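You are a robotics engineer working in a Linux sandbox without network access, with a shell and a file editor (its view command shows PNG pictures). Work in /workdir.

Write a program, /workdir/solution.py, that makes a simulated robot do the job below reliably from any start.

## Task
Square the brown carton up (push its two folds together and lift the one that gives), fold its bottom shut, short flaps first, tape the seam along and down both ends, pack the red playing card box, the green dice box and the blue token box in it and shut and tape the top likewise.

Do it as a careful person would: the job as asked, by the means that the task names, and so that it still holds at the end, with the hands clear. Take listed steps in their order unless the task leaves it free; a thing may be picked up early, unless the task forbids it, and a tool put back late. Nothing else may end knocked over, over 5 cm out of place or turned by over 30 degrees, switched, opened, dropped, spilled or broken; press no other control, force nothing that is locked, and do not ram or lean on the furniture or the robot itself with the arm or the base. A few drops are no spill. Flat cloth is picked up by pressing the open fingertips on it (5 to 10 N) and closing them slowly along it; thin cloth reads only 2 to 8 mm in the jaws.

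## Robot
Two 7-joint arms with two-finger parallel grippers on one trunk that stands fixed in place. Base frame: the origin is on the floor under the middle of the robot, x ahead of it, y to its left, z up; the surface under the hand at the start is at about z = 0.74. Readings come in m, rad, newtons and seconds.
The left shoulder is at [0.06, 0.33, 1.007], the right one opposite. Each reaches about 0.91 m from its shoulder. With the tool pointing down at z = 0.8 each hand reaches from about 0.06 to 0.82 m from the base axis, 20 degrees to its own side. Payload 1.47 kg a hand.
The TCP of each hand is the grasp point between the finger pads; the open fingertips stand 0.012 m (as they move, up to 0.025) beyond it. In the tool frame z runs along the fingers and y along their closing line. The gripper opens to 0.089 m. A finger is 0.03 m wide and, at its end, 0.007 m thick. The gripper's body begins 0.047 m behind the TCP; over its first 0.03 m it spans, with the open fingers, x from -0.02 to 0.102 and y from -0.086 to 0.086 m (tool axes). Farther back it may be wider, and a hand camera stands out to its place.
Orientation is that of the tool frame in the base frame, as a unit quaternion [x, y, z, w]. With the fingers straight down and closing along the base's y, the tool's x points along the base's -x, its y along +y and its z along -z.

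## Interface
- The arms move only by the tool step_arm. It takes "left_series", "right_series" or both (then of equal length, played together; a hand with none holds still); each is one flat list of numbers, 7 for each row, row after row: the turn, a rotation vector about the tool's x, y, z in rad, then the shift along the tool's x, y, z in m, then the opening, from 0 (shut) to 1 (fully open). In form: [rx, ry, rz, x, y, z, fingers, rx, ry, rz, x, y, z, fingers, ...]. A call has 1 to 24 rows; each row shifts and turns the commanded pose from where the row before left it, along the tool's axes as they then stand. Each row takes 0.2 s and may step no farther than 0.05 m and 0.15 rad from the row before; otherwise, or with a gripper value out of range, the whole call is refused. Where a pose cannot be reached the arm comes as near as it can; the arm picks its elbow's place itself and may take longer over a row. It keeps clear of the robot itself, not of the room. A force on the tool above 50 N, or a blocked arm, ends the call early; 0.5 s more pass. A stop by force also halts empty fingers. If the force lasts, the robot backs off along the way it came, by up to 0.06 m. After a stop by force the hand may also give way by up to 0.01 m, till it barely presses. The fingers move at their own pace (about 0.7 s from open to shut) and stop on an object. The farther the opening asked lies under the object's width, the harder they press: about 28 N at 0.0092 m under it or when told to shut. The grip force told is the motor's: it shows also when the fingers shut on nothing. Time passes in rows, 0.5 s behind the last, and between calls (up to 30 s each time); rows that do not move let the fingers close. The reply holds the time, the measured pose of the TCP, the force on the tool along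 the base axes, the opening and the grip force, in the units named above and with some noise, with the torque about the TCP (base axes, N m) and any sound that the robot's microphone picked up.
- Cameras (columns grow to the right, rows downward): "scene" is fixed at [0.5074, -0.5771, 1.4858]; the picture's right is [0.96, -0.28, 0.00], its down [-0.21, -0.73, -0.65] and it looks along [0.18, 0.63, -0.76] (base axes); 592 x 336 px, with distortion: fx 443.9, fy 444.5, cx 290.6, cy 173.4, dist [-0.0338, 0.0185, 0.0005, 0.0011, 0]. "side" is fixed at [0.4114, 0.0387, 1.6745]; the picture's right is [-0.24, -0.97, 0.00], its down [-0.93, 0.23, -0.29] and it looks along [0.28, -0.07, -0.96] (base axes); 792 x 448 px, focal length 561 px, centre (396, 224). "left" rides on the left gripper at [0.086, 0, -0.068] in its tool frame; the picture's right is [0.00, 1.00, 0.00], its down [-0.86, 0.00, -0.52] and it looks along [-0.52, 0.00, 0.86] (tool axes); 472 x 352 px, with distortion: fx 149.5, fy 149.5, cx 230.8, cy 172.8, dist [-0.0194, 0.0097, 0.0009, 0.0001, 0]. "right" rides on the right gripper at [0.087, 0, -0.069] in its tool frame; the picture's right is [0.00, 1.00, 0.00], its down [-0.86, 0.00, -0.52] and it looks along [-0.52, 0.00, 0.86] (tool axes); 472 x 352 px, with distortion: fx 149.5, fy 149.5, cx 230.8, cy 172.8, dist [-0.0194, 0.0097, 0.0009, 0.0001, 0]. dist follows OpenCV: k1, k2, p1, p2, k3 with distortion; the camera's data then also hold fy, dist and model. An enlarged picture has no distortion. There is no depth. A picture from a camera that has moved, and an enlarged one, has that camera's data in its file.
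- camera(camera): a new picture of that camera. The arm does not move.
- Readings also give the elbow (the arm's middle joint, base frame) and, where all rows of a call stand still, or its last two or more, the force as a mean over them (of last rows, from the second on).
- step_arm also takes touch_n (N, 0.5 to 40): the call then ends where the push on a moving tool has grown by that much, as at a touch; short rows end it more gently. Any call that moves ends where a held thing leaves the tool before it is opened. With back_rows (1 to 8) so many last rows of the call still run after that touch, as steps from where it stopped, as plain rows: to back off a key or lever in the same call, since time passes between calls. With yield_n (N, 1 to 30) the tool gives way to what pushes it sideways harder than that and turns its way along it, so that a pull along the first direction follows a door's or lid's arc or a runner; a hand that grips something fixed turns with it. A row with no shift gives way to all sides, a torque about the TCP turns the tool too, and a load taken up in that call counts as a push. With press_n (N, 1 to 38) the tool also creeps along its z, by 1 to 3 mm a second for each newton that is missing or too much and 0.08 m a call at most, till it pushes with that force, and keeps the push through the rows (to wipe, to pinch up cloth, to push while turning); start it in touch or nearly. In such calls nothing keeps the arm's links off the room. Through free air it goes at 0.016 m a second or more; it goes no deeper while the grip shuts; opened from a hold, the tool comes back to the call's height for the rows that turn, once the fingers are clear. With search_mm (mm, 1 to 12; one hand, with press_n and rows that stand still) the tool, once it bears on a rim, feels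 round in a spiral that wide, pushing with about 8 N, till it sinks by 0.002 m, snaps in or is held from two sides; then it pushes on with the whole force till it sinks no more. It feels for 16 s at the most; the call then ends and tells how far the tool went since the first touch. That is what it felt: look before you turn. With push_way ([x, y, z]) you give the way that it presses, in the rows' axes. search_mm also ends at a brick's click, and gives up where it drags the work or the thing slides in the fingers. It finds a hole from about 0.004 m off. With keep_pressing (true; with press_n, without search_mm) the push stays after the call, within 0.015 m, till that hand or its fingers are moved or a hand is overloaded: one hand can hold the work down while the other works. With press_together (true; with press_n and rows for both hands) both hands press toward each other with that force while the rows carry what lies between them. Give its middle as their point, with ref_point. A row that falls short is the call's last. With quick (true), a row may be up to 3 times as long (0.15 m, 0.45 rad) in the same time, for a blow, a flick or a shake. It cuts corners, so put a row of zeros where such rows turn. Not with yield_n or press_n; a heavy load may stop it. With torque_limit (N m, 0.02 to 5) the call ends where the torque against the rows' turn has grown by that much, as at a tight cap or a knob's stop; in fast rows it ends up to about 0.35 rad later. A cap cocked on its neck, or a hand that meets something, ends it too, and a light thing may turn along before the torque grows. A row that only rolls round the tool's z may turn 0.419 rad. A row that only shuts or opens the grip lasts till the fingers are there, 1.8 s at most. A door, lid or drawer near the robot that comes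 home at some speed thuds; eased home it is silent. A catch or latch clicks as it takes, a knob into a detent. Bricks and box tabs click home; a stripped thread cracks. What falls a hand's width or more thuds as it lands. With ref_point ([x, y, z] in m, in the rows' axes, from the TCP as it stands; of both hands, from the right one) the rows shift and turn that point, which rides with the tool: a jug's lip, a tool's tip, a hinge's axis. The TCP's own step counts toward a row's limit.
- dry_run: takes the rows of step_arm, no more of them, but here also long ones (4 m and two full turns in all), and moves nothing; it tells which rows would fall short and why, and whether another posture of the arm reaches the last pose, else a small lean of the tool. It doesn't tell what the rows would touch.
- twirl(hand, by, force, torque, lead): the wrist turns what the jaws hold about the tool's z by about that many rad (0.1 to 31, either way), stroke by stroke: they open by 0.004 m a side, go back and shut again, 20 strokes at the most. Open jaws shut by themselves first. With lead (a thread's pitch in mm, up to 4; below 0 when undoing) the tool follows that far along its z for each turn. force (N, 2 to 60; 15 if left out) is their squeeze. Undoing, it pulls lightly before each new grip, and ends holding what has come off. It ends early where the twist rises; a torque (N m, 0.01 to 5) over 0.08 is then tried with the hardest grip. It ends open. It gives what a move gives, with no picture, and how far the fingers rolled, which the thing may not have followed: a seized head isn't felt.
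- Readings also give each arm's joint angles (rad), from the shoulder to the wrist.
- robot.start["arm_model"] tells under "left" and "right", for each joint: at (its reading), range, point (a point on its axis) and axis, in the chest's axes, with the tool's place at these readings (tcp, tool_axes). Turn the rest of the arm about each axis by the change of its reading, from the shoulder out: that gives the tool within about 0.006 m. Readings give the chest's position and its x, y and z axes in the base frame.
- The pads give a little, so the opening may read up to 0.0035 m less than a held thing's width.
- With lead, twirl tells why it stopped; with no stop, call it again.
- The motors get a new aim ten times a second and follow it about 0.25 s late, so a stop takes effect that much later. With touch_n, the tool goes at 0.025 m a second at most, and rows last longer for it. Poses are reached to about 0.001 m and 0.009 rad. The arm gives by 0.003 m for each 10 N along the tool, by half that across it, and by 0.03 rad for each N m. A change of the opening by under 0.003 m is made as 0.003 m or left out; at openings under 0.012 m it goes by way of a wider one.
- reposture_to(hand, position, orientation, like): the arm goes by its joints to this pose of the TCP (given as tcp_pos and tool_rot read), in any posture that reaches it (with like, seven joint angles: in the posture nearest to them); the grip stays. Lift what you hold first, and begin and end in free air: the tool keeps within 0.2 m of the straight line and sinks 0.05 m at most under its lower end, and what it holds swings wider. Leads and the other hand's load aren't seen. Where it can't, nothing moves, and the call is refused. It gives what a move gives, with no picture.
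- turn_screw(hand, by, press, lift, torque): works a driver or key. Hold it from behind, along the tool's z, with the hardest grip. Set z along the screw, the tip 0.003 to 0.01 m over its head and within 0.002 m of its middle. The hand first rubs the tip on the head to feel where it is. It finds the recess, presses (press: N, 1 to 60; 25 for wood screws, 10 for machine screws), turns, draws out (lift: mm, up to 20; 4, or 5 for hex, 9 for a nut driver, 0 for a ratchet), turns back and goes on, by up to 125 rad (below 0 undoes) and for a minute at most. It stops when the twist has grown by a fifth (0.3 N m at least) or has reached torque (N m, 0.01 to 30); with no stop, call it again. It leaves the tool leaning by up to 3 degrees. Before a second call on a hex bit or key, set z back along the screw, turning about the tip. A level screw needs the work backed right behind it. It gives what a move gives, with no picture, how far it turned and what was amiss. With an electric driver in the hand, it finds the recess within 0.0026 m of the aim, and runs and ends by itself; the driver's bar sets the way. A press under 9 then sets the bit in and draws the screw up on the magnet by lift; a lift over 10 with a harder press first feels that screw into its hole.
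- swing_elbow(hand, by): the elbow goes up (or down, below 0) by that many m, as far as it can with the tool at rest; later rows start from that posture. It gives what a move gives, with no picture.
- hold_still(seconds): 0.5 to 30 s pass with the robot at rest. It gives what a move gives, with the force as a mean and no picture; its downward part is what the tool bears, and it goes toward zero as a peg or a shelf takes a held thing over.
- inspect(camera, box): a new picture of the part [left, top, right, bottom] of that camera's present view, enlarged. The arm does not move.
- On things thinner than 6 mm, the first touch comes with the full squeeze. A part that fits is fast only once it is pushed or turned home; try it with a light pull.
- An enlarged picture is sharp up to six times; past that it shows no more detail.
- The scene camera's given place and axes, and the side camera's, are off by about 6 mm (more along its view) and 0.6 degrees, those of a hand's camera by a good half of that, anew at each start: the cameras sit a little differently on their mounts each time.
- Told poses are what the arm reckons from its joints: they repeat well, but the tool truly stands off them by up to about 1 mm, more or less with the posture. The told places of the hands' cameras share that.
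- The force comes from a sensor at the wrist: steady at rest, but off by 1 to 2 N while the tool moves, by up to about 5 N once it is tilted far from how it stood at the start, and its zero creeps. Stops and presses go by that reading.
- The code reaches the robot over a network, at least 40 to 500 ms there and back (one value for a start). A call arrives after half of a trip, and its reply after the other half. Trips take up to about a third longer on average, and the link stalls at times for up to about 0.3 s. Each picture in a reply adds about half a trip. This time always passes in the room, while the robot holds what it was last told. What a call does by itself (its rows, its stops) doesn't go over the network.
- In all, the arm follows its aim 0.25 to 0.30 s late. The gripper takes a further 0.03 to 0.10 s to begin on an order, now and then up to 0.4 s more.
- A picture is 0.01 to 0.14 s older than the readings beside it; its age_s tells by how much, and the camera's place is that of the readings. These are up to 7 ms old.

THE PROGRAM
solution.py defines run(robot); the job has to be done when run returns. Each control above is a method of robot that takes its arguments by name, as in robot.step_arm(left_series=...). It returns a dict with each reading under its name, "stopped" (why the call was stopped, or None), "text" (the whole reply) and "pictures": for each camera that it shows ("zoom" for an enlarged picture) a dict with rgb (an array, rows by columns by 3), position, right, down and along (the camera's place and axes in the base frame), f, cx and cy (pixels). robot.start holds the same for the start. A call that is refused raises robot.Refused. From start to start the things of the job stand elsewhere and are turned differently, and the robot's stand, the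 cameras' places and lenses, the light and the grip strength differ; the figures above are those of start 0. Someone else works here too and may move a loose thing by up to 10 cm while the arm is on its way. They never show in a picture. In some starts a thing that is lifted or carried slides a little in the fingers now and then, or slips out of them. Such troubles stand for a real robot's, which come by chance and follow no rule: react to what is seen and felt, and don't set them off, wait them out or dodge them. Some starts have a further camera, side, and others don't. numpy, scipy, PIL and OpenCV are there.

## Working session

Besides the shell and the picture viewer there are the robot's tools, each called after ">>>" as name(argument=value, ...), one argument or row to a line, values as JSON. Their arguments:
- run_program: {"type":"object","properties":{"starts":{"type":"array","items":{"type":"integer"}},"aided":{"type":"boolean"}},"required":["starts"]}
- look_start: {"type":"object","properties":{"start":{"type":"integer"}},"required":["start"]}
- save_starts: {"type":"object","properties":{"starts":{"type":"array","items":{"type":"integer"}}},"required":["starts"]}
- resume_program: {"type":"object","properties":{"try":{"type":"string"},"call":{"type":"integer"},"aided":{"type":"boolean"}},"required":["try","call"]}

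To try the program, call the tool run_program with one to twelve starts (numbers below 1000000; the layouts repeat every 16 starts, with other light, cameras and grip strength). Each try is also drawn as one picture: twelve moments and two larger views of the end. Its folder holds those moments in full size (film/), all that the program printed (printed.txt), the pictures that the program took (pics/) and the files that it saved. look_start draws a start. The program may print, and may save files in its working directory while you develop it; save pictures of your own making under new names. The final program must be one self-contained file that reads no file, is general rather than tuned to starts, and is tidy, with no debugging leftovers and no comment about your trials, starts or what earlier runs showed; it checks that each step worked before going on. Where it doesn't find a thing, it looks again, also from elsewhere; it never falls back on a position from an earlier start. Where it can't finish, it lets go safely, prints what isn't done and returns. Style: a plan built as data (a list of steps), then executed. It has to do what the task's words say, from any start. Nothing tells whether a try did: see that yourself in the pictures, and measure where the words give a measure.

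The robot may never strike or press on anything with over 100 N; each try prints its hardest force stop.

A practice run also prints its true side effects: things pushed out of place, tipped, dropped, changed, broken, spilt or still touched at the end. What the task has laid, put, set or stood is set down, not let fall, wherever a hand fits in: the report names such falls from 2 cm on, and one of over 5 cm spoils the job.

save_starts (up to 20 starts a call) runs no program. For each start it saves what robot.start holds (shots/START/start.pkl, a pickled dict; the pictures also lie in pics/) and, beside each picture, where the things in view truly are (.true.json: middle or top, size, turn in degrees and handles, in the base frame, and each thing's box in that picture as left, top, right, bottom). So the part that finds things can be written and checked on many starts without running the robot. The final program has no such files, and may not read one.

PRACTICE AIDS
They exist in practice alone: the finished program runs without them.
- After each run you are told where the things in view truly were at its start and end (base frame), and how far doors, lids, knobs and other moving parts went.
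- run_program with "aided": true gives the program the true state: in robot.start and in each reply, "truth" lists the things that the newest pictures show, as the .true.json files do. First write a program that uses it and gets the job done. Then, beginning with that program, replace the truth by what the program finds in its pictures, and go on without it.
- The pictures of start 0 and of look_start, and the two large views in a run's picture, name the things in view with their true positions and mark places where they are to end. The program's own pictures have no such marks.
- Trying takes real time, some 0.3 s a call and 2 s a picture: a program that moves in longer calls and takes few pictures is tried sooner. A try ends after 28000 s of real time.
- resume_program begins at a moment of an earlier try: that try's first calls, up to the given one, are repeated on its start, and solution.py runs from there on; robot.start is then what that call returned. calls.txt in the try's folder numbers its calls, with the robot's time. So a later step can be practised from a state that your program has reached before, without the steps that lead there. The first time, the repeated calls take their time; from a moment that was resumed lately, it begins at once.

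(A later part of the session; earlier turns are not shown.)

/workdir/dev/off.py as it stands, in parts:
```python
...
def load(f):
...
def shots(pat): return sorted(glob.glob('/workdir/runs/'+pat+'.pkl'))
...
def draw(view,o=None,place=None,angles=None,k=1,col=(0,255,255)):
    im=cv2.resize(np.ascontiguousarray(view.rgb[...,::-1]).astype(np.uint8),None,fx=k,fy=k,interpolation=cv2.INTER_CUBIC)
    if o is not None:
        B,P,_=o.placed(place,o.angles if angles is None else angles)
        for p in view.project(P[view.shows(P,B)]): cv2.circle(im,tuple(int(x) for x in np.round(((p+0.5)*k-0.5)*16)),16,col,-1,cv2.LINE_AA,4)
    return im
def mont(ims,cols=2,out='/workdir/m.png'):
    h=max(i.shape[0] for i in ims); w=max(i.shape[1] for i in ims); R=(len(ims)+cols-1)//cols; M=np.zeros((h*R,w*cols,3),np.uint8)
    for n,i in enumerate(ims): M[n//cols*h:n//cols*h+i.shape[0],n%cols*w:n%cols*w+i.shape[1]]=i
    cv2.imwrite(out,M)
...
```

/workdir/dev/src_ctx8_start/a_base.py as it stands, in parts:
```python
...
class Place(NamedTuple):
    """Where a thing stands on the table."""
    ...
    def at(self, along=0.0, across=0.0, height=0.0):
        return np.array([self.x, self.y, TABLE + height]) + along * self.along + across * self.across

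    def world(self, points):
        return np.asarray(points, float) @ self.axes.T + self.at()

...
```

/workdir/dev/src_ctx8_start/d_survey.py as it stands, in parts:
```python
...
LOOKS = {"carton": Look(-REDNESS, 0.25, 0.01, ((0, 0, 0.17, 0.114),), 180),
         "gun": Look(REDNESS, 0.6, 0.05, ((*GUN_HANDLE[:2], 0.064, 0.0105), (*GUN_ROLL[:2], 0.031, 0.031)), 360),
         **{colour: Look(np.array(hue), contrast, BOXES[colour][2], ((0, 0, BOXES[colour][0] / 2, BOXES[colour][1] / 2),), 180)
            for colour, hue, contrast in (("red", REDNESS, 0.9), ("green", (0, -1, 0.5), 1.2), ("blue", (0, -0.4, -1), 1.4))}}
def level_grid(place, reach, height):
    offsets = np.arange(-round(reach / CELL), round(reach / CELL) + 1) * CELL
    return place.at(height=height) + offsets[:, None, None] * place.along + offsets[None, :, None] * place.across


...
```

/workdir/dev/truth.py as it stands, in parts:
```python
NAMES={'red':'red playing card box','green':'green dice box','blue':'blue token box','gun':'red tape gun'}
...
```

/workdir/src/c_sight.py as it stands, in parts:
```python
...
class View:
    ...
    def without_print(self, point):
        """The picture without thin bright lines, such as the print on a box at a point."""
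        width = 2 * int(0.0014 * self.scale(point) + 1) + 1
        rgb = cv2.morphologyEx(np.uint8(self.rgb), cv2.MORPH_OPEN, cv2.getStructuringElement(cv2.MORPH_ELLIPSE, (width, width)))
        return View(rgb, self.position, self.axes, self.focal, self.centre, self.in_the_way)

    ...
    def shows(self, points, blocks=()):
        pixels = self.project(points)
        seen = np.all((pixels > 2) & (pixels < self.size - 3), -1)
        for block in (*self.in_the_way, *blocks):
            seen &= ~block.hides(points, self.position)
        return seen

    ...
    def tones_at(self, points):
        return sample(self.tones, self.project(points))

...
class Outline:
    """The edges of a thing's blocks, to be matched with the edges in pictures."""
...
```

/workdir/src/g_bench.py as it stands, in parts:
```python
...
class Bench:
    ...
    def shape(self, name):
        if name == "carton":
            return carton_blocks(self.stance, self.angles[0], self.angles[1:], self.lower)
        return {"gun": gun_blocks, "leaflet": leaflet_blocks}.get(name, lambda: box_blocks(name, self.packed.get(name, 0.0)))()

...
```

```bash
cd /workdir; cat src/c_sight.py src/b_shapes.py
```

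```text
# ---------------------------------------------------------------------------- pictures

class View:
    """A picture, the geometry of the camera that took it, and the blocks that stood in its way."""

    def __init__(self, rgb, position, axes, focal, centre, in_the_way=()):
        self.rgb = rgb
        self.position = np.asarray(position, float)
        self.axes = np.asarray(axes, float)
        self.focal = focal
        self.centre = np.asarray(centre, float)
        self.in_the_way = list(in_the_way)

    @classmethod
    def of(cls, picture):
        return cls(picture["rgb"], picture["position"], [picture[key] for key in ("right", "down", "along")],
                   picture["f"], (picture["cx"] - 0.5, picture["cy"] - 0.5))

    @property
    def size(self):
        return np.array(self.rgb.shape[1::-1])

    def placed(self, rot, shift):
        return View(self.rgb, rot @ self.position + shift, self.axes @ rot.T, self.focal, self.centre,
                    [block.placed(rot, shift) for block in self.in_the_way])

    def without_print(self, point):
        """The picture without thin bright lines, such as the print on a box at a point."""
        width = 2 * int(0.0014 * self.scale(point) + 1) + 1
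        rgb = cv2.morphologyEx(np.uint8(self.rgb), cv2.MORPH_OPEN, cv2.getStructuringElement(cv2.MORPH_ELLIPSE, (width, width)))
        return View(rgb, self.position, self.axes, self.focal, self.centre, self.in_the_way)

    def project(self, points):
        local = (np.asarray(points) - self.position) @ self.axes.T
        return self.centre + self.focal * local[..., :2] / np.maximum(local[..., 2:], 1e-3)

    def scale(self, point):
        return self.focal / np.linalg.norm(point - self.position)

    def shows(self, points, blocks=()):
        pixels = self.project(points)
        seen = np.all((pixels > 2) & (pixels < self.size - 3), -1)
        for block in (*self.in_the_way, *blocks):
            seen &= ~block.hides(points, self.position)
        return seen

    @cached_property
    def tones(self):
        """Brightness, red against green, and green against blue, all as logarithms."""
        red, green, blue = np.log(cv2.GaussianBlur(np.float32(self.rgb), (0, 0), 0.7) + 10).transpose(2, 0, 1)
        return np.dstack([(red + 2 * green + blue) / 4, red - green, green - blue])

    @cached_property
    def unhidden(self):
        """One for the pixels that show none of the blocks in the way, zero for the others."""
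        pixels = np.stack(np.meshgrid(*(np.arange(1, side, 4) for side in self.size)), -1)
        rays = np.dstack([(pixels - self.centre) / self.focal, np.ones(pixels.shape[:2])]) @ self.axes
        free = np.ones(pixels.shape[:2], np.float32)
        for block in self.in_the_way:
            free[block.hides(self.position + rays, self.position)] = 0
        return cv2.resize(cv2.erode(free, None), self.rgb.shape[1::-1])

    def tones_at(self, points):
        return sample(self.tones, self.project(points))

    def edge_maps(self, blur):
        """For each of twelve directions, how near each pixel is to an edge that runs across it."""
        tones = cv2.GaussianBlur(self.tones * EDGE_WEIGHTS, (0, 0), 0.8)
        right, down = cv2.Scharr(tones, -1, 1, 0) / 32, cv2.Scharr(tones, -1, 0, 1) / 32
        slopes = [np.linalg.norm(right * np.float32(cos(a)) + down * np.float32(sin(a)), axis=-1) for a in range(0, 180, 15)]
        disc = cv2.getStructuringElement(cv2.MORPH_ELLIPSE, (2 * int(blur) + 1,) * 2)
        maps = [np.maximum(slope - 1.5 * slopes[index - 6], 0) for index, slope in enumerate(slopes)]
        maps = [cv2.GaussianBlur(cv2.dilate(edge / (edge + 0.03), disc), (0, 0), blur / 2 + 0.5) for edge in maps]
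        return np.array([edge - cv2.GaussianBlur(edge, (0, 0), 4 * blur + 8) / 2 - 0.08 for edge in maps]) * self.unhidden


EDGE_WEIGHTS = np.float32([1.0, 2.0, 1.0])


def sample(image, pixels):
    flat = np.float32(pixels).reshape(len(pixels), -1, 2)
    return cv2.remap(image, flat, None, cv2.INTER_LINEAR, borderMode=cv2.BORDER_REPLICATE).reshape(*pixels.shape[:-1], -1)


class Fit(NamedTuple):
    """A thing as it was found: its place, the angles that give its shape, and how much of its outline was there."""
    place: Place
    angles: np.ndarray
    support: float


class Outline:
    """The edges of a thing's blocks, to be matched with the edges in pictures."""

    def __init__(self, build, angles=(), spacing=0.008):
        self.build = build
        self.angles = np.array(angles, float)
        outlines = [block.outline(spacing) for block in build(*angles)]
        self.owner = np.concatenate([[index] * len(points) for index, (points, _) in enumerate(outlines)]).astype(int)
        self.points, self.tangents = (np.concatenate(part) for part in zip(*outlines))

    def placed(self, place, angles):
        """The blocks, the points and the edges' directions in the base frame."""
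        blocks = stood(self.build(*angles), place)
        centres, axes = (np.array([getattr(block, part) for block in blocks])[self.owner] for part in ("centre", "axes"))
        return blocks, centres + np.einsum("nij,nj->ni", axes, self.points), np.einsum("nij,nj->ni", axes, self.tangents)

    def scores(self, views, maps, place, angles, shifts):
        """How well the outline lies on edges, for each of some shifts."""
        blocks, points, tangents = self.placed(place, angles)
        scores = np.zeros(len(shifts))
        for view, edges in zip(views, maps):
            own = ~np.any([block.hides(points, view.position) for block in blocks], 0)
            normals = edge_normals(view, points[own], tangents[own])
            bins = np.round(np.degrees(np.arctan2(normals[:, 1], normals[:, 0])) / 15).astype(int) % 12
            pixels = np.round(view.project(points[own] + shifts[:, None])).astype(int)
            inside = np.all((pixels >= 0) & (pixels < view.size), -1)
            column, row = np.clip(pixels, 0, view.size - 1).transpose(2, 0, 1)
            scores += (edges[bins, row, column] * inside).sum(1)
        return scores

    def search(self, views, guess, reach, turn, step=0.004, turn_step=3, shapes=None):
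        """The best place on a grid around a guess. Of several shapes, given by their angles, the best is kept."""
        offsets = np.arange(-reach, reach + step / 2, step)
        shifts = np.array([(x, y, 0) for x in offsets for y in offsets])
        maps = [view.edge_maps(step / 2 * view.scale(guess.at())) for view in views]
        found = []
        for angles, yaw in itertools.product(shapes or [self.angles], guess.yaw + np.arange(-turn, turn + turn_step / 2, turn_step)):
            scores = self.scores(views, maps, guess._replace(yaw=yaw), angles, shifts)
            x, y, _ = shifts[scores.argmax()]
            found.append((scores.max(), Place(guess.x + x, guess.y + y, yaw), tuple(angles)))
        _, place, self.angles = max(found)
        return place

    def bend(self, views, place, choices):
        """The best angles, tried one at a time from the choices for each."""
        maps = [view.edge_maps(0.002 * view.scale(place.at())) for view in views]
        angles = list(self.angles)
        for index, values in choices.items():
            angles[index] = max(values, key=lambda value: self.scores(
                views, maps, place, angles[:index] + [value] + angles[index + 1:], np.zeros((1, 3)))[0])
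        return angles

    def matches(self, view, place, angles, window):
        """Which points are in view, and for those the nearest clear edge: its pixel, normal and weight."""
        blocks, points, tangents = self.placed(place, angles)
        seen = np.flatnonzero(view.shows(points, blocks))
        if not len(seen):
            return seen, np.zeros((0, 2)), np.zeros((0, 2)), np.zeros(0)
        pixels, normals = view.project(points[seen]), edge_normals(view, points[seen], tangents[seen])
        spread = max(1.5, window * view.scale(place.at()))
        offsets = np.arange(-np.ceil(2 * spread) - 1, np.ceil(2 * spread) + 1.1, 0.5)
        lines = pixels[:, None] + offsets[:, None] * normals[:, None]
        tones = sum(sample(view.tones, lines + side * normals[:, None, ::-1] * (1, -1)) for side in (-1.5, 0, 1.5)) / 3
        slope = np.linalg.norm((tones[:, 2:] - tones[:, :-2]) * EDGE_WEIGHTS, axis=-1)
        before, here, after = slope[:, :-2], slope[:, 1:-1], slope[:, 2:]
        clear = (here >= before) * (here > after) * here ** 2 / (here ** 2 + 0.04 ** 2) * here ** 0.25
        pick = np.arange(len(seen)), (clear * np.exp(-(offsets[2:-2] / spread) ** 2 / 2)).argmax(1)
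        peak = 0.25 * (after[pick] - before[pick]) / np.maximum(2 * here[pick] - before[pick] - after[pick], 1e-6)
        found = offsets[2:-2][pick[1]] + np.clip(peak, -0.25, 0.25)
        return seen, pixels + found[:, None] * normals, normals, (clear[pick] > 0) * here[pick] ** 2 / (here[pick] ** 2 + 0.03 ** 2)

    def refine(self, views, place, angles=None, windows=(0.004, 0.003, 0.002, 0.001, 0.001)):
        """Moves and bends the outline onto the nearest edges."""
        state = np.r_[place, self.angles if angles is None else angles]
        units = np.r_[0.001, 0.001, 0.5, np.ones(len(state) - 3)]
        for window in windows:
            matched = [self.matches(view, Place(*state[:3]), state[3:], window) for view in views]

            def misses(change):
                trial = state + change * units
                points = self.placed(Place(*trial[:3]), trial[3:])[1]
                return np.concatenate([((view.project(points[seen]) - pixels) * normals).sum(1)
                                       for view, (seen, pixels, normals, _) in zip(views, matched)])

            weights = np.concatenate([match[3] for match in matched])
            miss = misses(0)
            slopes = np.array([misses(change) - miss for change in np.eye(len(state))]).T
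            change = np.zeros(len(state))
            for scale in (4, 2, 1, 1):
                trust = weights / (1 + ((miss + slopes @ change) / scale) ** 2)
                change = -np.linalg.solve(slopes.T @ (slopes * trust[:, None]) + 0.05 * np.eye(len(state)), slopes.T @ (trust * miss))
            state = state + change * units
        support = np.sum(weights * (np.abs(miss + slopes @ change) < 1.5)) / max(len(weights), 30)
        return Fit(Place(*state[:3]), state[3:], support)


def edge_normals(view, points, tangents):
    along = view.project(points + 0.001 * tangents) - view.project(points)
    return along[:, ::-1] * (1, -1) / (np.linalg.norm(along, axis=1, keepdims=True) + 1e-9)


def corrected(view, pose, error):
    """A view from a hand's camera, given how far that camera sits off its told place in the tool's axes."""
    rot = turn_matrix(pose.rot @ error[3:])
    return View(view.rgb, view.position + pose.rot @ error[:3], view.axes @ rot.T, view.focal, view.centre, view.in_the_way)


def mount_errors(shots, outline):
    """The errors of the hand cameras' mounts, from shots (hand, pose, view, fit) of one thing at rest."""
    matched = [outline.matches(view, fit.place, fit.angles, 0.001) for _, _, view, fit in shots]
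    usual = np.tile([0.0025] * 3 + [0.004] * 3, (2, 1))
    first = shots[0][3]

    def misses(state):
        errors = dict(zip(HANDS, state[3:].reshape(2, 6) * usual))
        points = outline.placed(Place(*(first.place + state[:3] * (0.001, 0.001, 0.5))), first.angles)[1]
        parts = [0.25 * weights * ((corrected(view, pose, errors[hand]).project(points[seen]) - pixels) * normals).sum(1)
                 for (hand, pose, view, _), (seen, pixels, normals, weights) in zip(shots, matched)]
        return np.concatenate([*parts, 0.5 * state[3:]])

    state = least_squares(misses, np.zeros(15), loss="soft_l1", f_scale=0.3, diff_step=1e-3).x
    return dict(zip(HANDS, state[3:].reshape(2, 6) * usual))


# ---------------------------------------------------------------------------- the things

BOARD = 0.0035                    # the carton: its board's thickness,
LENGTH, WIDTH = 0.2, 0.14         # its inside,
LONG_HINGE, SHORT_HINGE = 0.0455, 0.041  # the flaps' hinges above its middle,
FLAP = 0.071                      # and the flaps' length
END, FLANK = LENGTH / 2 + BOARD, WIDTH / 2 + BOARD  # its outer faces from its middle
LID = LONG_HINGE + BOARD / 2
MIDDLE = {"lying": FLANK, "on flaps": LONG_HINGE + FLAP, "upright": LID}  # the height of its middle in each stance

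BOXES = {"red": (0.058, 0.089, 0.020), "green": (0.052, 0.055, 0.036), "blue": (0.055, 0.070, 0.032)}
TITLES = {"carton": "carton", "gun": "tape gun", "red": "red playing card box", "green": "green dice box", "blue": "blue token box"}

GUN_MIDDLE = 0.029                # the gun as it lies, its nose toward +x
GUN_HANDLE = np.array([-0.089, -0.0165, GUN_MIDDLE])
GUN_ROLL = np.array([0.036, 0.010, GUN_MIDDLE])
GUN_ROLLER = np.array([0.1415, -0.0505, GUN_MIDDLE])
ROLLER_RADIUS = 0.012


class Block(NamedTuple):
    """A cuboid. With rings, a drum that shows these circles (radius, height) in place of its edges."""
    centre: np.ndarray
    half: tuple
    axes: np.ndarray = np.eye(3)
    rings: tuple = ()

    def placed(self, rot, shift):
        return self._replace(centre=rot @ self.centre + shift, axes=rot @ self.axes)

    def outline(self, spacing):
        """Points on the edges and the edges' directions, in the block's own axes."""
        points, tangents = [], []
        for radius, height in self.rings:
            for angle in np.arange(0, 360, np.degrees(spacing / radius)):
                points.append(radius * heading(angle) + height * Z)
                tangents.append(heading(angle + 90))
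        for axis in range(0 if self.rings else 3):
            count = int(2 * self.half[axis] / spacing)
            for share, one, other in itertools.product((np.arange(count) + 0.5) / max(count, 1), (-1, 1), (-1, 1)):
                points.append(np.roll([2 * share - 1, one, other], axis) * self.half)
                tangents.append(np.eye(3)[axis])
        return np.reshape(points, (-1, 3)), np.reshape(tangents, (-1, 3))

    def gap(self, points):
        """How far points are outside the block; below zero inside."""
        beyond = np.abs((points - self.centre) @ self.axes) - self.half
        return np.linalg.norm(np.maximum(beyond, 0), axis=-1) + np.minimum(beyond.max(-1), 0)

    def hides(self, points, eye):
        """Which points lie behind or in the block, as seen from an eye."""
        start = (points - self.centre) @ self.axes
        ray = (eye - points) @ self.axes + 1e-9
        half = np.array(self.half) - 0.0004
        near, far = (-half - start) / ray, (half - start) / ray
        return np.maximum(np.minimum(near, far).max(-1), 0) < np.minimum(np.maximum(near, far).min(-1), 1)


def stood(blocks, place):
    return [block.placed(place.axes, place.at()) for block in blocks]


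def carton_blocks(stance, square=90.0, upper=(0, 0, 0, 0), lower=0):
    """The four walls, the upper flaps and the lower ones, each in the order near, right, far, left."""
    slant = WIDTH * heading(square)
    corners = np.array([0 * X, LENGTH * X, LENGTH * X + slant, slant]) - (LENGTH * X + slant) / 2
    walls, flaps = [], {1: [], -1: []}
    for index, (start, end) in enumerate(zip(corners, np.roll(corners, -1, 0))):
        along, half = unit(end - start), np.linalg.norm(end - start) / 2
        out, hinge = np.cross(along, Z), (LONG_HINGE, SHORT_HINGE)[index % 2]
        middle = (start + end + out * BOARD) / 2
        walls.append(Block(middle, (half, BOARD / 2, hinge), np.column_stack([along, out, Z])))
        for way, fold in ((1, upper[index]), (-1, lower)):
            reach = way * Z * cos(fold) - out * sin(fold)
            flaps[way].append(Block(middle + way * hinge * Z + reach * FLAP / 2, (half - 0.003, BOARD / 2, FLAP / 2),
                                    np.column_stack([along, np.cross(along, reach), reach])))
    blocks = walls + flaps[1] + flaps[-1]
    if stance == "lying":
        return [block.placed(np.column_stack([X, Z, -Y]), (slant[1] / 2 + BOARD) * Z) for block in blocks]
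    return [block.placed(np.eye(3), MIDDLE[stance] * Z) for block in blocks]


def tape_blocks(stance):
    return [Block((MIDDLE[stance] + LID - 0.03) * Z, (END + 0.0005, 0.024, 0.0305))]


def box_blocks(colour, lift):
    half = np.array(BOXES[colour]) / 2
    return [Block((lift + half[2]) * Z, tuple(half))]


def gun_blocks():
    return [Block(GUN_HANDLE, (0.064, 0.0102, 0.013)),
            Block(GUN_ROLL, (0.042, 0.042, 0.024), rings=((0.054, 0.024), (0.036, 0.024))),
            Block(GUN_ROLLER, (0.009, 0.009, 0.025), rings=((ROLLER_RADIUS, 0.025),))]


def leaflet_blocks():
    """The leaning leaflet behind the work, from the middle of its foot."""
    return [Block(np.array([0.065, 0, 0.13]), (0.01, 0.215, 0.145), turn_matrix(np.radians(23) * Y)),
            Block(np.array([0.14, 0, 0.1]), (0.06, 0.215, 0.1))]


def hand_blocks(pose):
    """The room that a hand takes: its camera, its body, the wrist, and the fingers with their knuckles."""
    spread, tip = pose.grip * FULL_OPENING / 2, tip_length(pose.grip)
    parts = [((0.089, 0, -0.085), (0.014, 0.013, 0.017)), ((0, 0, -0.098), (0.031, 0.05, 0.052)),
             ((-0.045, 0, -0.102), (0.012, 0.03, 0.019)), ((0, 0, -0.22), (0.038, 0.038, 0.07))]
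    for side in (-1, 1):
        parts += [((0, side * (spread + 0.0063), tip - 0.025), (0.0158, 0.007, 0.026)),
                  ((0, side * (spread + 0.014), tip - 0.053), (0.018, 0.016, 0.009)),
                  ((0, side * (spread + 0.019), tip - 0.078), (0.02, 0.025, 0.018))]
    return [Block(np.array(centre), half).placed(pose.rot, pose.pos) for centre, half in parts]


def edge_points(blocks, spacing=0.005):
    return np.concatenate([block.centre + block.outline(spacing)[0] @ block.axes.T for block in blocks])


@lru_cache
def hand_points(grip):
    return edge_points(hand_blocks(Pose(np.zeros(3), np.eye(3), grip)))


def clearance(points, blocks):
    return min((block.gap(points).min() for block in blocks), default=1.0)


def hand_room(pose, blocks):
    return clearance(hand_points(round(pose.grip, 2)) @ pose.rot.T + pose.pos, blocks)
```

```bash
cd /workdir; cat dev/sights.py dev/off.py; cat dev/harness.py; ls runs/*/shot_*_{gun,red,green,blue}.pkl | wc -l; du -sh runs
```

```text
"""sights.py pattern : re-run sight on saved shots"""
from off import *
E={}; WP=View.without_print
for f in [f for p in sys.argv[1:] for f in shots(p)]:
    d=load(f); b=d['bench']; v=d['views'][0]; name=d['tag']; T=d['T'].get(NAMES[name])
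    if not T: continue
    true=Place(*T['centre'][:2],T['yaw']); row=[]
    if b.places[name].distance(true)>.03: continue
    for plain in (0,1):
        b.places[name]=true.shifted(.004,.003); w=v; View.without_print=WP if plain else (lambda s,p:s); b.rig.picture=lambda *a:w
        ok=b.sight(name,v.hand,(.025,)); row.append(1e3*b.places[name].distance(true) if ok else 99)
    E.setdefault((name,name in b.packed),[]).append(row)
for k,r in E.items(): r=np.array(r); print(k,len(r),'median',np.round(np.median(r,0),1),'worst',np.round(np.sort(r,0)[-3:].T,1).tolist())
"""offline helpers: from off import *"""
import glob,pickle,time,sys
exec(''.join(open(f).read() for f in sorted(glob.glob('/workdir/src/*.py'))))
exec(open('/workdir/dev/truth.py').read())
_h=open('/workdir/dev/harness.py').read(); exec(_h[_h.index('def rich'):_h.index('def fresh')])
np.set_printoptions(precision=4, suppress=True, linewidth=170)
def load(f):
    d=rich(pickle.load(open(f,'rb')))
    if 'bench' in d:
        b=Bench(object.__new__(Rig)); b.__dict__.update(d['bench']); d['bench']=b; return d
    V=[]
    for v in d['views']:
        w=View(v['rgb'],v['position'],v['axes'],v['focal'],v['centre']-0.5,hand_blocks(Pose(*v['pose']))[1:])
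        w.pose=Pose(*v['pose']); w.hand=v.get('hand'); V.append(w)
    d['views']=V; return d
def shots(pat): return sorted(glob.glob('/workdir/runs/'+pat+'.pkl'))
def tplace(T,k):
    if k=='flat':
        if 'brown carton' in T: k='brown carton'
        else:
            p=Place(*T['inside']['top'][:2],T['inside']['yaw']); return p.shifted(0,0.0395)
    k=NAMES.get(k,k)
    return Place(*T[k]['centre'][:2],T[k]['yaw'])
def draw(view,o=None,place=None,angles=None,k=1,col=(0,255,255)):
    im=cv2.resize(np.ascontiguousarray(view.rgb[...,::-1]).astype(np.uint8),None,fx=k,fy=k,interpolation=cv2.INTER_CUBIC)
    if o is not None:
        B,P,_=o.placed(place,o.angles if angles is None else angles)
        for p in view.project(P[view.shows(P,B)]): cv2.circle(im,tuple(int(x) for x in np.round(((p+0.5)*k-0.5)*16)),16,col,-1,cv2.LINE_AA,4)
    return im
def mont(ims,cols=2,out='/workdir/m.png'):
    h=max(i.shape[0] for i in ims); w=max(i.shape[1] for i in ims); R=(len(ims)+cols-1)//cols; M=np.zeros((h*R,w*cols,3),np.uint8)
    for n,i in enumerate(ims): M[n//cols*h:n//cols*h+i.shape[0],n%cols*w:n%cols*w+i.shape[1]]=i
    cv2.imwrite(out,M)
def show_fit(d,k=1,fit=None):
    b=d['bench']; f=fit or d['fit']; a=b.angles.copy(); a[list(d['args'][2])]=f.angles
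    o=Outline(lambda:carton_blocks(b.stance,a[0],a[1:],b.lower))
    return [draw(v,o,f.place,k=k) for v in d['views']]
cv2.setNumThreads(1)
import pickle, os, sys, time, glob, traceback
np.set_printoptions(precision=4, suppress=True, linewidth=170)
TRUTH={}; SEEN={}; COUNT=[0]; VIEWS=[]; BENCH=[None]; LOG=open('log.txt','w'); BRIEF=[]
def log(*a): print(COUNT[0],*a,file=LOG); LOG.flush()
def _note(r):
    for t in r.get('truth') or []:
        k=t['name'].replace('brown carton ',''); TRUTH[k]=t; SEEN[k]=COUNT[0]
_call=Rig.call
def _where():
    fs=[f for f in traceback.extract_stack() if f.name not in('_where','_call2','play','move','call','<module>','shift','grip','run','perform','<lambda>','<listcomp>','_picture2','picture','wrapped') and f.filename==_call.__code__.co_filename]
    return '>'.join(f.name for f in fs[:3])+''
def _call2(s,name,**a):
    try: r=_call(s,name,**a)
    except s.robot.Refused as e: log('REFUSED',name,str(e)[:200]); COUNT[0]+=int(CFG.get('refcount',0)); raise
    COUNT[0]+=1; _note(r)
    if name!='inspect':
        extra=[l for l in r['text'].split('\n') if not l.startswith(('t:','left_','right_','chest','left joints','right joints','stops so far'))]
        hs=[h for h in HANDS if h+'_series' in a or a.get('hand')==h]
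        log('t%.0f'%r['t'],_where(),*['%s F%s w%.1f/%.0f e%.1f sw%.0f q%s'%(h[0].upper(),np.round(s.force(h),1),1e3*s.width(h),r[h+'_grasp_force'],1e3*np.linalg.norm(s.measured(h).pos-s.aim[h].pos),s.arms[h].swivel(s.joints(h)),np.round(s.joints(h)[4:],1)) for h in hs],('TEXT '+' | '.join(extra)[:260]) if extra else '')
    return r
Rig.call=_call2
_picture=Rig.picture
def _picture2(s,hand,*a,**k):
    v=_picture(s,hand,*a,**k); v.pose=s.measured(hand); v.hand=hand; VIEWS.append(v); del VIEWS[:-8]; return v
Rig.picture=_picture2
def plain(o):
    if isinstance(o,(Pose,Place,Block,Fit,Grasp)): return ('@',type(o).__name__,[plain(x) for x in o])
    if isinstance(o,(Rig,Bench,Arm,View)): return ('@@',type(o).__name__,{k:plain(v) for k,v in o.__dict__.items() if k not in('robot','tones','unhidden','obstacles','troubles')})
    if isinstance(o,dict): return {k:plain(v) for k,v in o.items() if k not in('pictures','truth')}
    if isinstance(o,list) or type(o) is tuple and any(isinstance(x,Place) for x in o): return [plain(v) for v in o]
    return o
def rich(o):
    if isinstance(o,tuple) and len(o)==3 and isinstance(o[0],str) and o[0]=='@': return globals()[o[1]](*[rich(x) for x in o[2]])
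    if isinstance(o,tuple) and len(o)==3 and isinstance(o[0],str) and o[0]=='@@':
        x=object.__new__(globals()[o[1]]); x.__dict__.update(rich(o[2])); return x
    if isinstance(o,dict): return {k:rich(v) for k,v in o.items()}
    if isinstance(o,list): return [rich(v) for v in o]
    return o
def fresh(n=2): return {k:t for k,t in TRUTH.items() if SEEN[k]>COUNT[0]-n}
def keep(tag,views,**more):
    b=BENCH[0]
    pickle.dump(plain(dict(tag=tag,views=list(views),truth=fresh(len(views)),T=fresh(len(views)),bench={k:v for k,v in b.__dict__.items() if k!='rig'},**more)),open('shot_%04d_%s.pkl'%(COUNT[0],tag),'wb'))
exec(open('/workdir/dev/truth.py').read())
_fit=Bench.fit_carton
def _fit2(s,views,reach,turn,choices):
    t=time.process_time(); f=_fit(s,views,reach,turn,choices); keep('carton',views,args=[reach,turn,choices],fit=f)
    log('FIT',s.stance,'n%d'%len(views),'at',np.round(f.place,3),'sup %.2f'%f.support,dict(zip(choices,np.round(f.angles).astype(int).tolist())),carton_error(fresh(len(views)),s,f),'%.1fs'%(time.process_time()-t)); return f
Bench.fit_carton=_fit2
_sight=Bench.sight
def _sight2(s,name,*a,**k):
    r=_sight(s,name,*a,**k); keep(name,VIEWS[-1:]); T=fresh(1).get(NAMES[name])
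    log('SIGHT',name,r,np.round(s.places[name],3),'err',err(s.places[name],Place(*T['centre'][:2],T['yaw']),360 if name=='gun' else 180) if T else '?'); return r
Bench.sight=_sight2
def _sig(r): return np.r_[r['t']/100,r['left_tcp_pos'],r['right_tcp_pos']]
def run(robot):
    first=0; t0=time.time()
    if robot.start['t']>0.5:
        fs=glob.glob('/workdir/dev/st/*.st'); f=min(fs,key=lambda f:(round(np.linalg.norm(np.array(os.path.basename(f)[:-3].split('_'),float)-_sig(robot.start)),3),-os.path.getmtime(f)))
        bench,first,COUNT[0],tr=pickle.load(open(f,'rb')); bench=rich(bench); bench.rig.robot=robot; bench.rig.troubles=(Failure,robot.Refused); bench.packed=bench.packed if isinstance(bench.packed,dict) else {c:SEATS[c][1] for c in bench.packed}; bench.rig.reading.update(robot.start); TRUTH.update(tr); SEEN.update(dict.fromkeys(tr,-9))
        log('resumed',os.path.basename(f),_sig(robot.start))
        for o,n in((bench,Bench(bench.rig)),):
            for k,v in n.__dict__.items(): o.__dict__.setdefault(k,v)
        bench.rig.obstacles=partial(bench.blocks,'carton','leaflet')
    else: bench=Bench(Rig(robot))
    BENCH[0]=bench; _note(robot.start)
    globals()['ATTEMPTS']=int(CFG.get('tries',ATTEMPTS))
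    try:
        for i in range(first,len(PLAN)+1):
            pickle.dump((plain(bench),i,COUNT[0],TRUTH),open('/workdir/dev/st/'+'_'.join('%.4f'%x for x in _sig(bench.rig.reading))+'.st','wb'))
            BRIEF.append('%d@%d'%(i,COUNT[0]))
            if i>=int(CFG.get('stop',len(PLAN))): break
            log('=====',i,PLAN[i].title)
            if not perform(bench,PLAN[i]): print('GAVE UP',i,PLAN[i].title); break
        if 'after' in globals(): after(bench)
    except Exception: print('CRASH',repr(sys.exc_info()[1])[:200],*['%s:%d'%(f.name,f.lineno) for f in traceback.extract_tb(sys.exc_info()[2])])
    print(' '.join(BRIEF),'t %.0f real %.0f'%(bench.rig.reading['t'],time.time()-t0))
_inhand=Bench.in_hand
def _inhand2(s,hand,grasped):
    name=s.rig.holding[hand]; r=None
    try: r=_inhand(s,hand,grasped); return r
    finally:
        p=s.rig.measured(hand); keep('held'+name,VIEWS[-1:],grasped=grasped); T=fresh(1).get(NAMES[name])
        if r is not None:
            c=p.pos+p.rot@(r.pos+r.rot@((GUN_MIDDLE if name=='gun' else BOXES[name][2]/2)*Z))
            log('HELD',name,'slip',np.round(1e3*(grasped.rot@r.pos+grasped.pos-TABLE*Z),1),np.round(np.degrees(turn_vector(grasped.rot@r.rot)),1),'err',np.round(1e3*(c-T['centre']),1) if T else '?')
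Bench.in_hand=_inhand2

_cg=choose_grasp
def choose_grasp(b,c):
    r=_cg(b,c); log('GRASP',c,'%.1f'%r[0],r[1] and '%s way %d tilt %d off %.3f in %d'%r[1]); return r

_letgo=let_go
def let_go(b):
    log('TROUBLE',repr(sys.exc_info()[1]),'<'.join('%s:%d'%(f.name,f.lineno) for f in traceback.extract_tb(sys.exc_info()[2])[:0:-1])); _letgo(b)
_ct=seam_is_taped
def seam_is_taped(b):
    r=_ct(b); keep('tape',VIEWS[-2:]); log('SEAM',r); return r
_me=mount_errors
def mount_errors(shots,outline):
    r=_me(shots,outline); keep('mount',[s[2] for s in shots],fits=[s[3] for s in shots]); log('MOUNT',*[np.round(1e3*r[h],1) for h in HANDS]); return r
228
1.1G	runs
```

```bash
cd /workdir; cat src/d_survey.py; sed -n 1,40p src/h_room.py; grep -n "SIGHT\|TROUBLE" runs/055_start2/log.txt | cut -c1-170
cat > dev/t_show.py <<'E'
from off import *
ims=[]
for f in [f for p in sys.argv[1:] for f in shots(p)]:
    d=load(f); b=d['bench']; v=d['views'][0]; name=d['tag']
    o=Outline(lambda:b.shape(name),spacing=0.005)
    im=draw(v,o,b.places[name]); k=460/max(im.shape[:2]); im=cv2.resize(im,None,fx=k,fy=k,interpolation=cv2.INTER_AREA)
    cv2.putText(im,f.split('runs/')[1][4:-4].replace('/shot',''),(5,15),0,.5,(0,0,255)); ims.append(im)
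mont(ims,3)
E
cd dev; python t_show.py '055_start15/shot_0019_gun' '055_start15/shot_0020_red' '055_start2/shot_0122_gun' '055_start2/shot_*_green'
```

```text
# ---------------------------------------------------------------------------- the view from above

CELL = 0.004
REDNESS, BROWNNESS = np.array([0, 1, -1]), np.array([0, 1, 1])


class Look(NamedTuple):
    """How a thing looks from above: its hue, its full contrast in that hue, its height, its patches and its symmetry."""
    hue: np.ndarray
    contrast: float
    height: float
    patches: tuple
    period: float


LOOKS = {"carton": Look(-REDNESS, 0.25, 0.01, ((0, 0, 0.17, 0.114),), 180),
         "gun": Look(REDNESS, 0.6, 0.05, ((*GUN_HANDLE[:2], 0.064, 0.0105), (*GUN_ROLL[:2], 0.031, 0.031)), 360),
         **{colour: Look(np.array(hue), contrast, BOXES[colour][2], ((0, 0, BOXES[colour][0] / 2, BOXES[colour][1] / 2),), 180)
            for colour, hue, contrast in (("red", REDNESS, 0.9), ("green", (0, -1, 0.5), 1.2), ("blue", (0, -0.4, -1), 1.4))}}


def level_grid(place, reach, height):
    offsets = np.arange(-round(reach / CELL), round(reach / CELL) + 1) * CELL
    return place.at(height=height) + offsets[:, None, None] * place.along + offsets[None, :, None] * place.across


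def hue_map(view, grid, hue, blocks=()):
    """A hue over a grid of points, counted from its usual value there, and where the view shows the grid."""
    seen = view.shows(grid.reshape(-1, 3), blocks).reshape(grid.shape[:2])
    values = view.tones_at(grid) @ hue
    return np.float32((values - (np.median(values[seen]) if seen.any() else 0)) * seen), np.float32(seen)


def spot(views, look, guess, reach, blocks=()):
    """The place within reach of a guess where a thing stands out best from its surroundings, and by what share of its contrast."""
    size = max(np.hypot(abs(x) + a, abs(y) + b) for x, y, a, b in look.patches) + 0.02
    grid = level_grid(guess._replace(yaw=0), reach + size, look.height)
    maps = [hue_map(view, grid, look.hue, blocks) for view in views]
    maps = [(np.clip(values / look.contrast, -0.5, 1), seen) for values, seen in maps]
    within = np.linalg.norm(grid - guess.at(height=look.height), axis=-1) < reach + 0.02
    best = (-np.inf, guess)
    for yaw in np.arange(0, look.period, 10):
        local = Place(0, 0, yaw).local(level_grid(Place(0, 0, 0), size, 0))
        outside = np.min([np.maximum(abs(local[..., 0] - x) - a, abs(local[..., 1] - y) - b) for x, y, a, b in look.patches], 0)
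        kernels = [np.float32(part / part.sum()) for part in (outside < 0, (outside > 0.003) & (outside < 0.02))]
        total, count = 0, 0
        for values, seen in maps:
            (inner, inner_seen), (outer, outer_seen) = (
                [cv2.filter2D(image, -1, kernel, borderType=cv2.BORDER_CONSTANT) for image in (values, seen)] for kernel in kernels)
            weight = np.minimum(inner_seen, outer_seen) ** 2
            total = total + weight * (inner / (inner_seen + 1e-3) - outer / (outer_seen + 1e-3))
            count = count + weight
        scores = total / np.maximum(count, 0.8) * within
        best = max(best, (scores.max(), Place(*grid.reshape(-1, 3)[scores.argmax(), :2], yaw)))
    return best[::-1]


def border(views, start, reach, span, slide, rise):
    """The middle of the clearest straight border ahead of a place at which wood begins (rise 1) or ends (rise -1)."""
    best = (-np.inf, start)
    ahead, aside = np.arange(0, reach, CELL), np.arange(-span / 2 - slide, span / 2 + slide, 2 * CELL)
    for turn in np.arange(-24, 25, 2):
        place = start.shifted(turn=turn)
        grid = place.at() + ahead[:, None, None] * place.along + aside[None, :, None] * place.across
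        total, count = 0, 0
        for values, seen in (hue_map(view, grid, BROWNNESS) for view in views):
            both = seen[4:] * seen[:-4]
            total = total + np.clip(rise * (values[4:] - values[:-4]), -0.4, 0.4) * both
            count = count + both
        scores = uniform_filter(total / np.maximum(count, 1), (3, int(span / 2 / CELL)), mode="constant")
        row, column = np.unravel_index(scores.argmax(), scores.shape)
        best = max(best, (scores.max(), place.shifted(ahead[row + 2], aside[column])))
    return best[::-1]


# ---------------------------------------------------------------------------- choosing where to work

def cheapest(cost, start, reach, turn):
    """The place of least cost around a start, on ever finer grids."""
    for share in (1, 0.3, 0.1):
        steps = np.linspace(-share, share, 7)
        start = min((Place(start.x + x * reach, start.y + y * reach, start.yaw + yaw * turn)
                     for x in steps for y in steps for yaw in (steps[::2] if turn else [0])), key=cost)
    return start


def strain(rig, pairs):
    """The cost of poses that stretch the arms or fold them tight."""
    stretches = np.array([rig.arms[hand].stretch(pose) for pair in pairs for hand, pose in pair.items()])
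    return lacking(FULL_STRETCH - stretches, 0.03, 0.012) + lacking(stretches, 0.2, 0.015)


def crowding(bench, footprint, wanted, box_cost=np.inf):
    """The cost, as a function of its place, of bringing a footprint of blocks near the things on the table."""
    things = [(edge_points(bench.blocks(name), 0.012), *((0.01, box_cost) if name in BOXES else (0.005, np.inf)))
              for name in bench.places if name != "carton" and name not in bench.packed]
    return lambda place: sum(min(lacking(clearance(place.local(points), footprint), wanted, weight), most)
                             for points, weight, most in things)


def overhang(bench, points, wanted):
    """The cost of points that are not well on the table."""
    depth, left, _ = bench.front.local(points).T
    return lacking(depth, wanted, 0.008) + lacking(bench.leftmost - left, 0.0, 0.01)


def handy_yaw(rig, place):
    """The carton's heading that suits the right wrist when it tapes, and keeps it clear of the left arm."""
    return 0.68 * yaw_of(place.at() - rig.arms["right"].shoulder) - 88


def squaring_cost(bench):
    """The cost, as a function of the flat carton's place, of squaring it there."""
12:19 SIGHT gun True [ 0.752 -0.392 25.804] err ?
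13:20 SIGHT red True [  0.651   0.166 170.662] err -1.8 1.9 0.7
14:21 SIGHT green True [  0.441   0.173 109.879] err -313.4 59.0 25.9
15:22 SIGHT blue True [  0.434   0.17  109.67 ] err -2.1 0.0 -0.3
100:111 SIGHT gun True [ 0.753 -0.392 25.48 ] err -0.0 1.2 0.5
102:113 SIGHT gun True [ 0.753 -0.392 25.412] err -0.3 0.8 0.4
106:116 TROUBLE Failure('the tape gun is not between the fingers') check_holds:790<play:778<move:757<shift:793<take_gun:1550
112:122 SIGHT gun True [  0.734  -0.379 323.496] err -15.1 46.3 -77.5
114:124 SIGHT gun True [ 0.749 -0.421 41.648] err -0.0 3.5 0.6
115:124 TROUBLE Failure('the tape gun is not where it was') confirm:1225<take_gun:1543
121:130 SIGHT gun True [ 0.749 -0.424 41.591] err -0.4 0.9 0.6
123:132 SIGHT gun True [ 0.749 -0.424 41.487] err -0.4 0.6 0.5
189:195 SIGHT gun True [ 0.749 -0.425 42.209] err 0.1 0.9 0.2
250:259 SIGHT red True [  0.651   0.165 170.5  ] err -2.1 0.9 0.5
255:263 SIGHT red True [  0.651   0.162 170.551] err -1.6 -1.6 0.6
261:268 TROUBLE Failure('the red playing card box is not between the fingers') check_holds:790<play:778<move:757<approach:863<pack:1776
266:274 SIGHT red True [ 0.604  0.088 22.609] err -2.0 1.7 -0.4
271:278 SIGHT red True [ 0.605  0.084 22.979] err -0.7 -1.9 -0.0
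285:292 SIGHT red True [  0.492  -0.136 109.31 ] err -1.6 0.6 0.3
290:296 SIGHT green True [  0.442   0.173 110.128] err -312.0 58.8 26.1
297:302 SIGHT green True [  0.426   0.166 109.462] err -328.0 51.9 25.5
298:302 TROUBLE Failure('the green dice box is not where it was') confirm:1225<pick_up:1762<pack:1773
303:307 SIGHT green True [  0.44    0.172 109.341] err -313.7 58.5 25.3
308:311 SIGHT green True [  0.426   0.167 109.504] err -328.5 52.6 25.5
309:311 TROUBLE Failure('the green dice box is not where it was') confirm:1225<pick_up:1762<pack:1773
314:316 SIGHT green True [  0.441   0.173 111.72 ] err -313.3 59.3 27.7
319:320 SIGHT green True [  0.426   0.166 109.431] err -328.3 52.1 25.4
320:320 TROUBLE Failure('the green dice box is not where it was') confirm:1225<pick_up:1762<pack:1773
```

View /workdir/m.png

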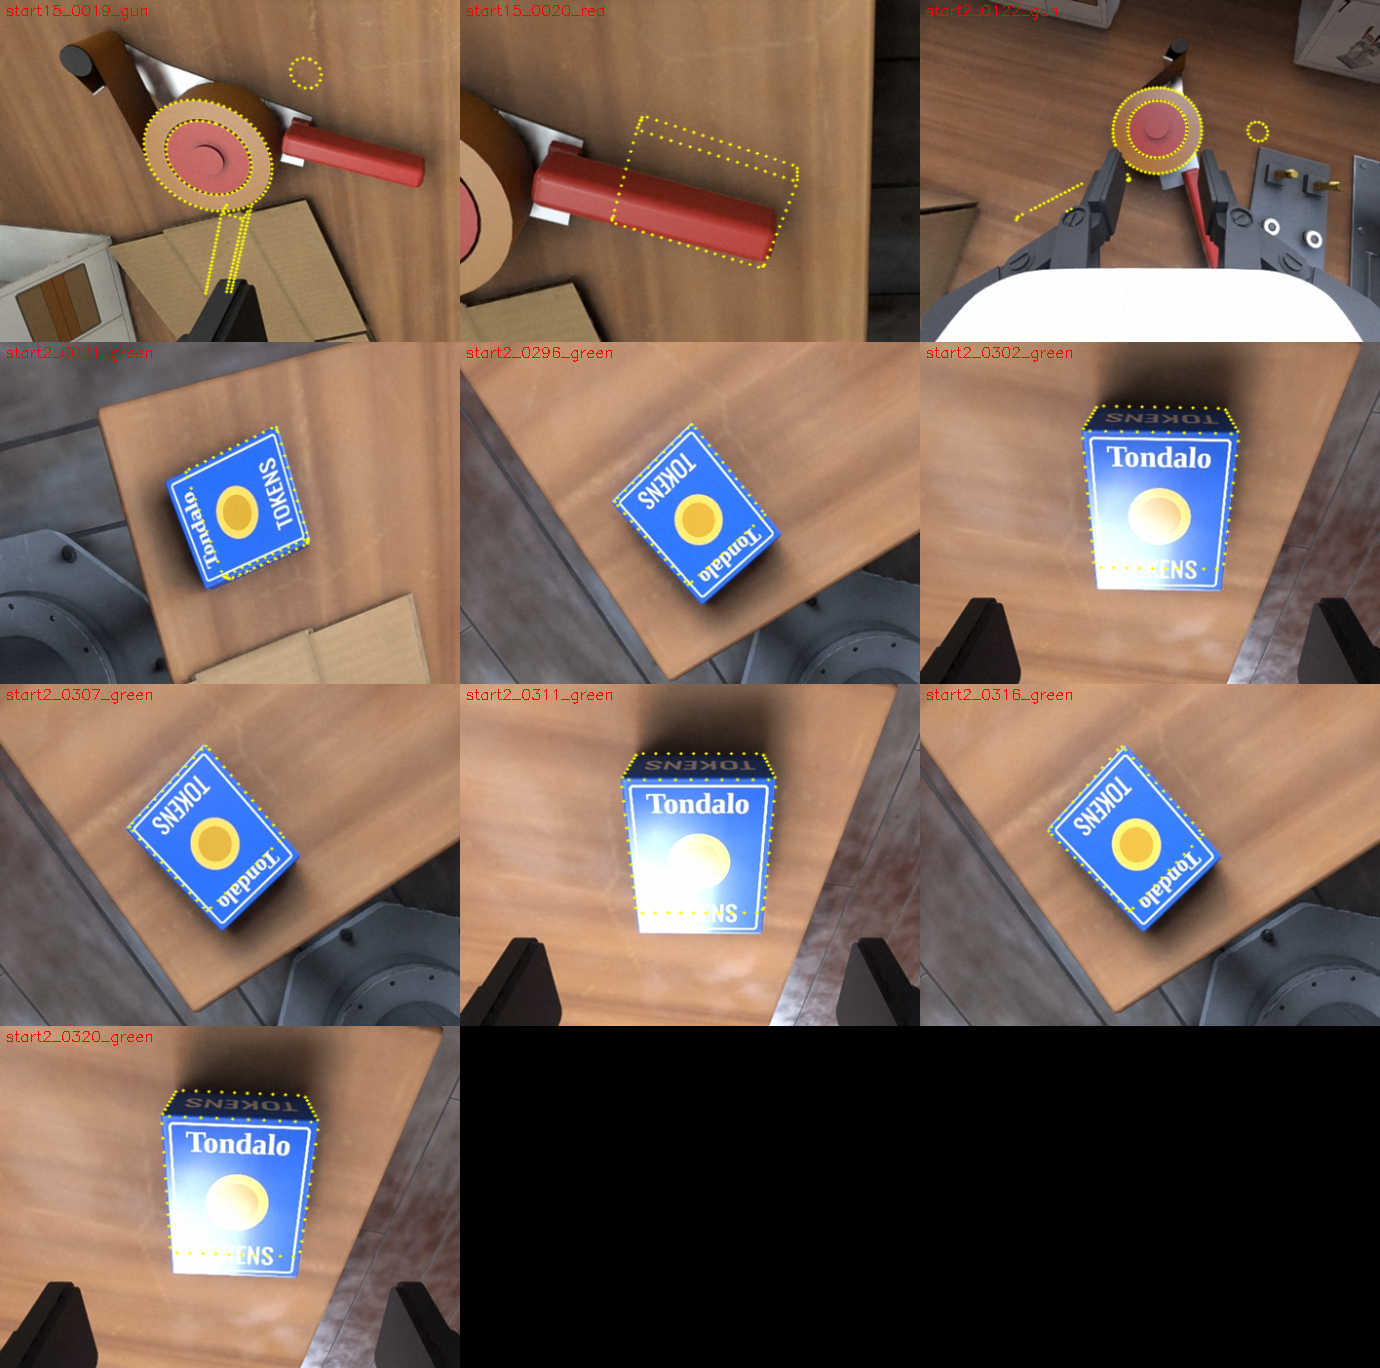

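```bash
cd /workdir; ls shots | tr '\n' ' '; ls shots/1 shots/1/pics; cat dev/truth.py | head -20; cat > dev/t_col.py <<'E'
from off import *
R={}
for f in shots('0[45]*/shot_*'):
    tag=f[:-4].split('_')[-1]
    if tag not in('gun','red','green','blue'): continue
    try: d=load(f)
    except Exception as e: continue
    if 'bench' not in d: continue
    v=d['views'][0]; name=tag; T=d['T'].get(NAMES[name])
    if not T or name in d['bench'].packed: continue
    p=Place(*T['centre'][:2],T['yaw']); v=v.without_print(p.at())
    g=level_grid(p,0.1,0).reshape(-1,3); wood=np.median(v.tones_at(g[v.shows(g)]),0)
    for k,(x,y,a,b) in enumerate(LOOKS[name].patches):
        h=LOOKS[name].height if name!='gun' else (0.042,0.053)[k]
        g=p.world(np.array([(x+a*i,y+b*j,h) for i in np.linspace(-.85,.85,9) for j in np.linspace(-.85,.85,9)])); s=v.shows(g)
        if s.mean()>.5: R.setdefault((name,k),[]).append(np.r_[np.median(v.tones_at(g[s]),0),wood])
for k,r in sorted(R.items()):
    r=np.array(r); print(k,len(r)); 
    for t,x in(('abs',r[:,:3]),('wood',r[:,3:]),('rel',r[:,:3]-r[:,3:])): print('   ',t,*[np.round(np.percentile(x[:,i],[0,10,50,90,100]),2) for i in range(3)])
E
cd dev; python t_col.py
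```

```text
0 1 10 11 12 13 14 15 2 3 4 5 6 7 8 9 shots/1:
pics
start.pkl

shots/1/pics:
000_left.json
000_left.png
000_left.true.json
000_right.json
000_right.png
000_right.true.json
000_scene.json
000_scene.png
000_scene.true.json
000_side.json
000_side.png
000_side.true.json
NAMES={'red':'red playing card box','green':'green dice box','blue':'blue token box','gun':'red tape gun'}
def err(a,b,per=360): return '%.1f %.1f %.1f'%(1e3*(a.x-b.x),1e3*(a.y-b.y),wrap(a.yaw-b.yaw,per))
def carton_truth(T):
    """centre, axes (u, v, h toward the top) and wall angle"""
    th=T['left wall']['now'] if 'left wall' in T else T['right wall']['now'] if 'right wall' in T else 180-T['back wall']['now'] if 'back wall' in T else None
    if th is None: return None
    W=carton_blocks('upright',th)[:4]; A=[];B=[]
    for w,k,blk in zip(('front','right','back','left'),('brown carton','right wall','back wall','left wall'),W):
        c=blk.centre*(1,1,0)
        if k in T: A.append(c); B.append(T[k]['centre'])
        for e,s in(('top',-1),('bottom',1)):
            if f'{w} {e} flap' in T: A.append(c+s*blk.half[2]*Z); B.append(T[f'{w} {e} flap']['pivot'])
    if len(A)<4: return None
    A=np.array(A);B=np.array(B); r=Rotation.align_vectors(B-B.mean(0),A-A.mean(0))[0].as_matrix()
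    return B.mean(0)-r@A.mean(0),r,th
def carton_error(T,bench,f):
    c=carton_truth(T)
    if c is None: return ''
    c,r,th=c; e='bottom' if bench.lower==0 else 'top'; order=('front','right','back','left') if e=='bottom' else ('back','right','front','left')
    return 'ERR %s z %.1f | walls %.0f flaps %s'%(err(f.place,Place(c[0],c[1],yaw_of(r[:,0]))),1e3*(c[2]-TABLE-MIDDLE[bench.stance]),th,[round(T[f'{w} {e} flap']['now']) if f'{w} {e} flap' in T else None for w in order])Traceback (most recent call last):
  File "/workdir/dev/t_col.py", line 12, in <module>
    g=level_grid(p,0.1,0).reshape(-1,3); wood=np.median(v.tones_at(g[v.shows(g)]),0)
                                                        ~~~~~~~~~~^^^^^^^^^^^^^^^
  File "<string>", line 485, in tones_at
  File "<string>", line 502, in sample
ValueError: cannot reshape array of size 0 into shape (0,newaxis,2)
```

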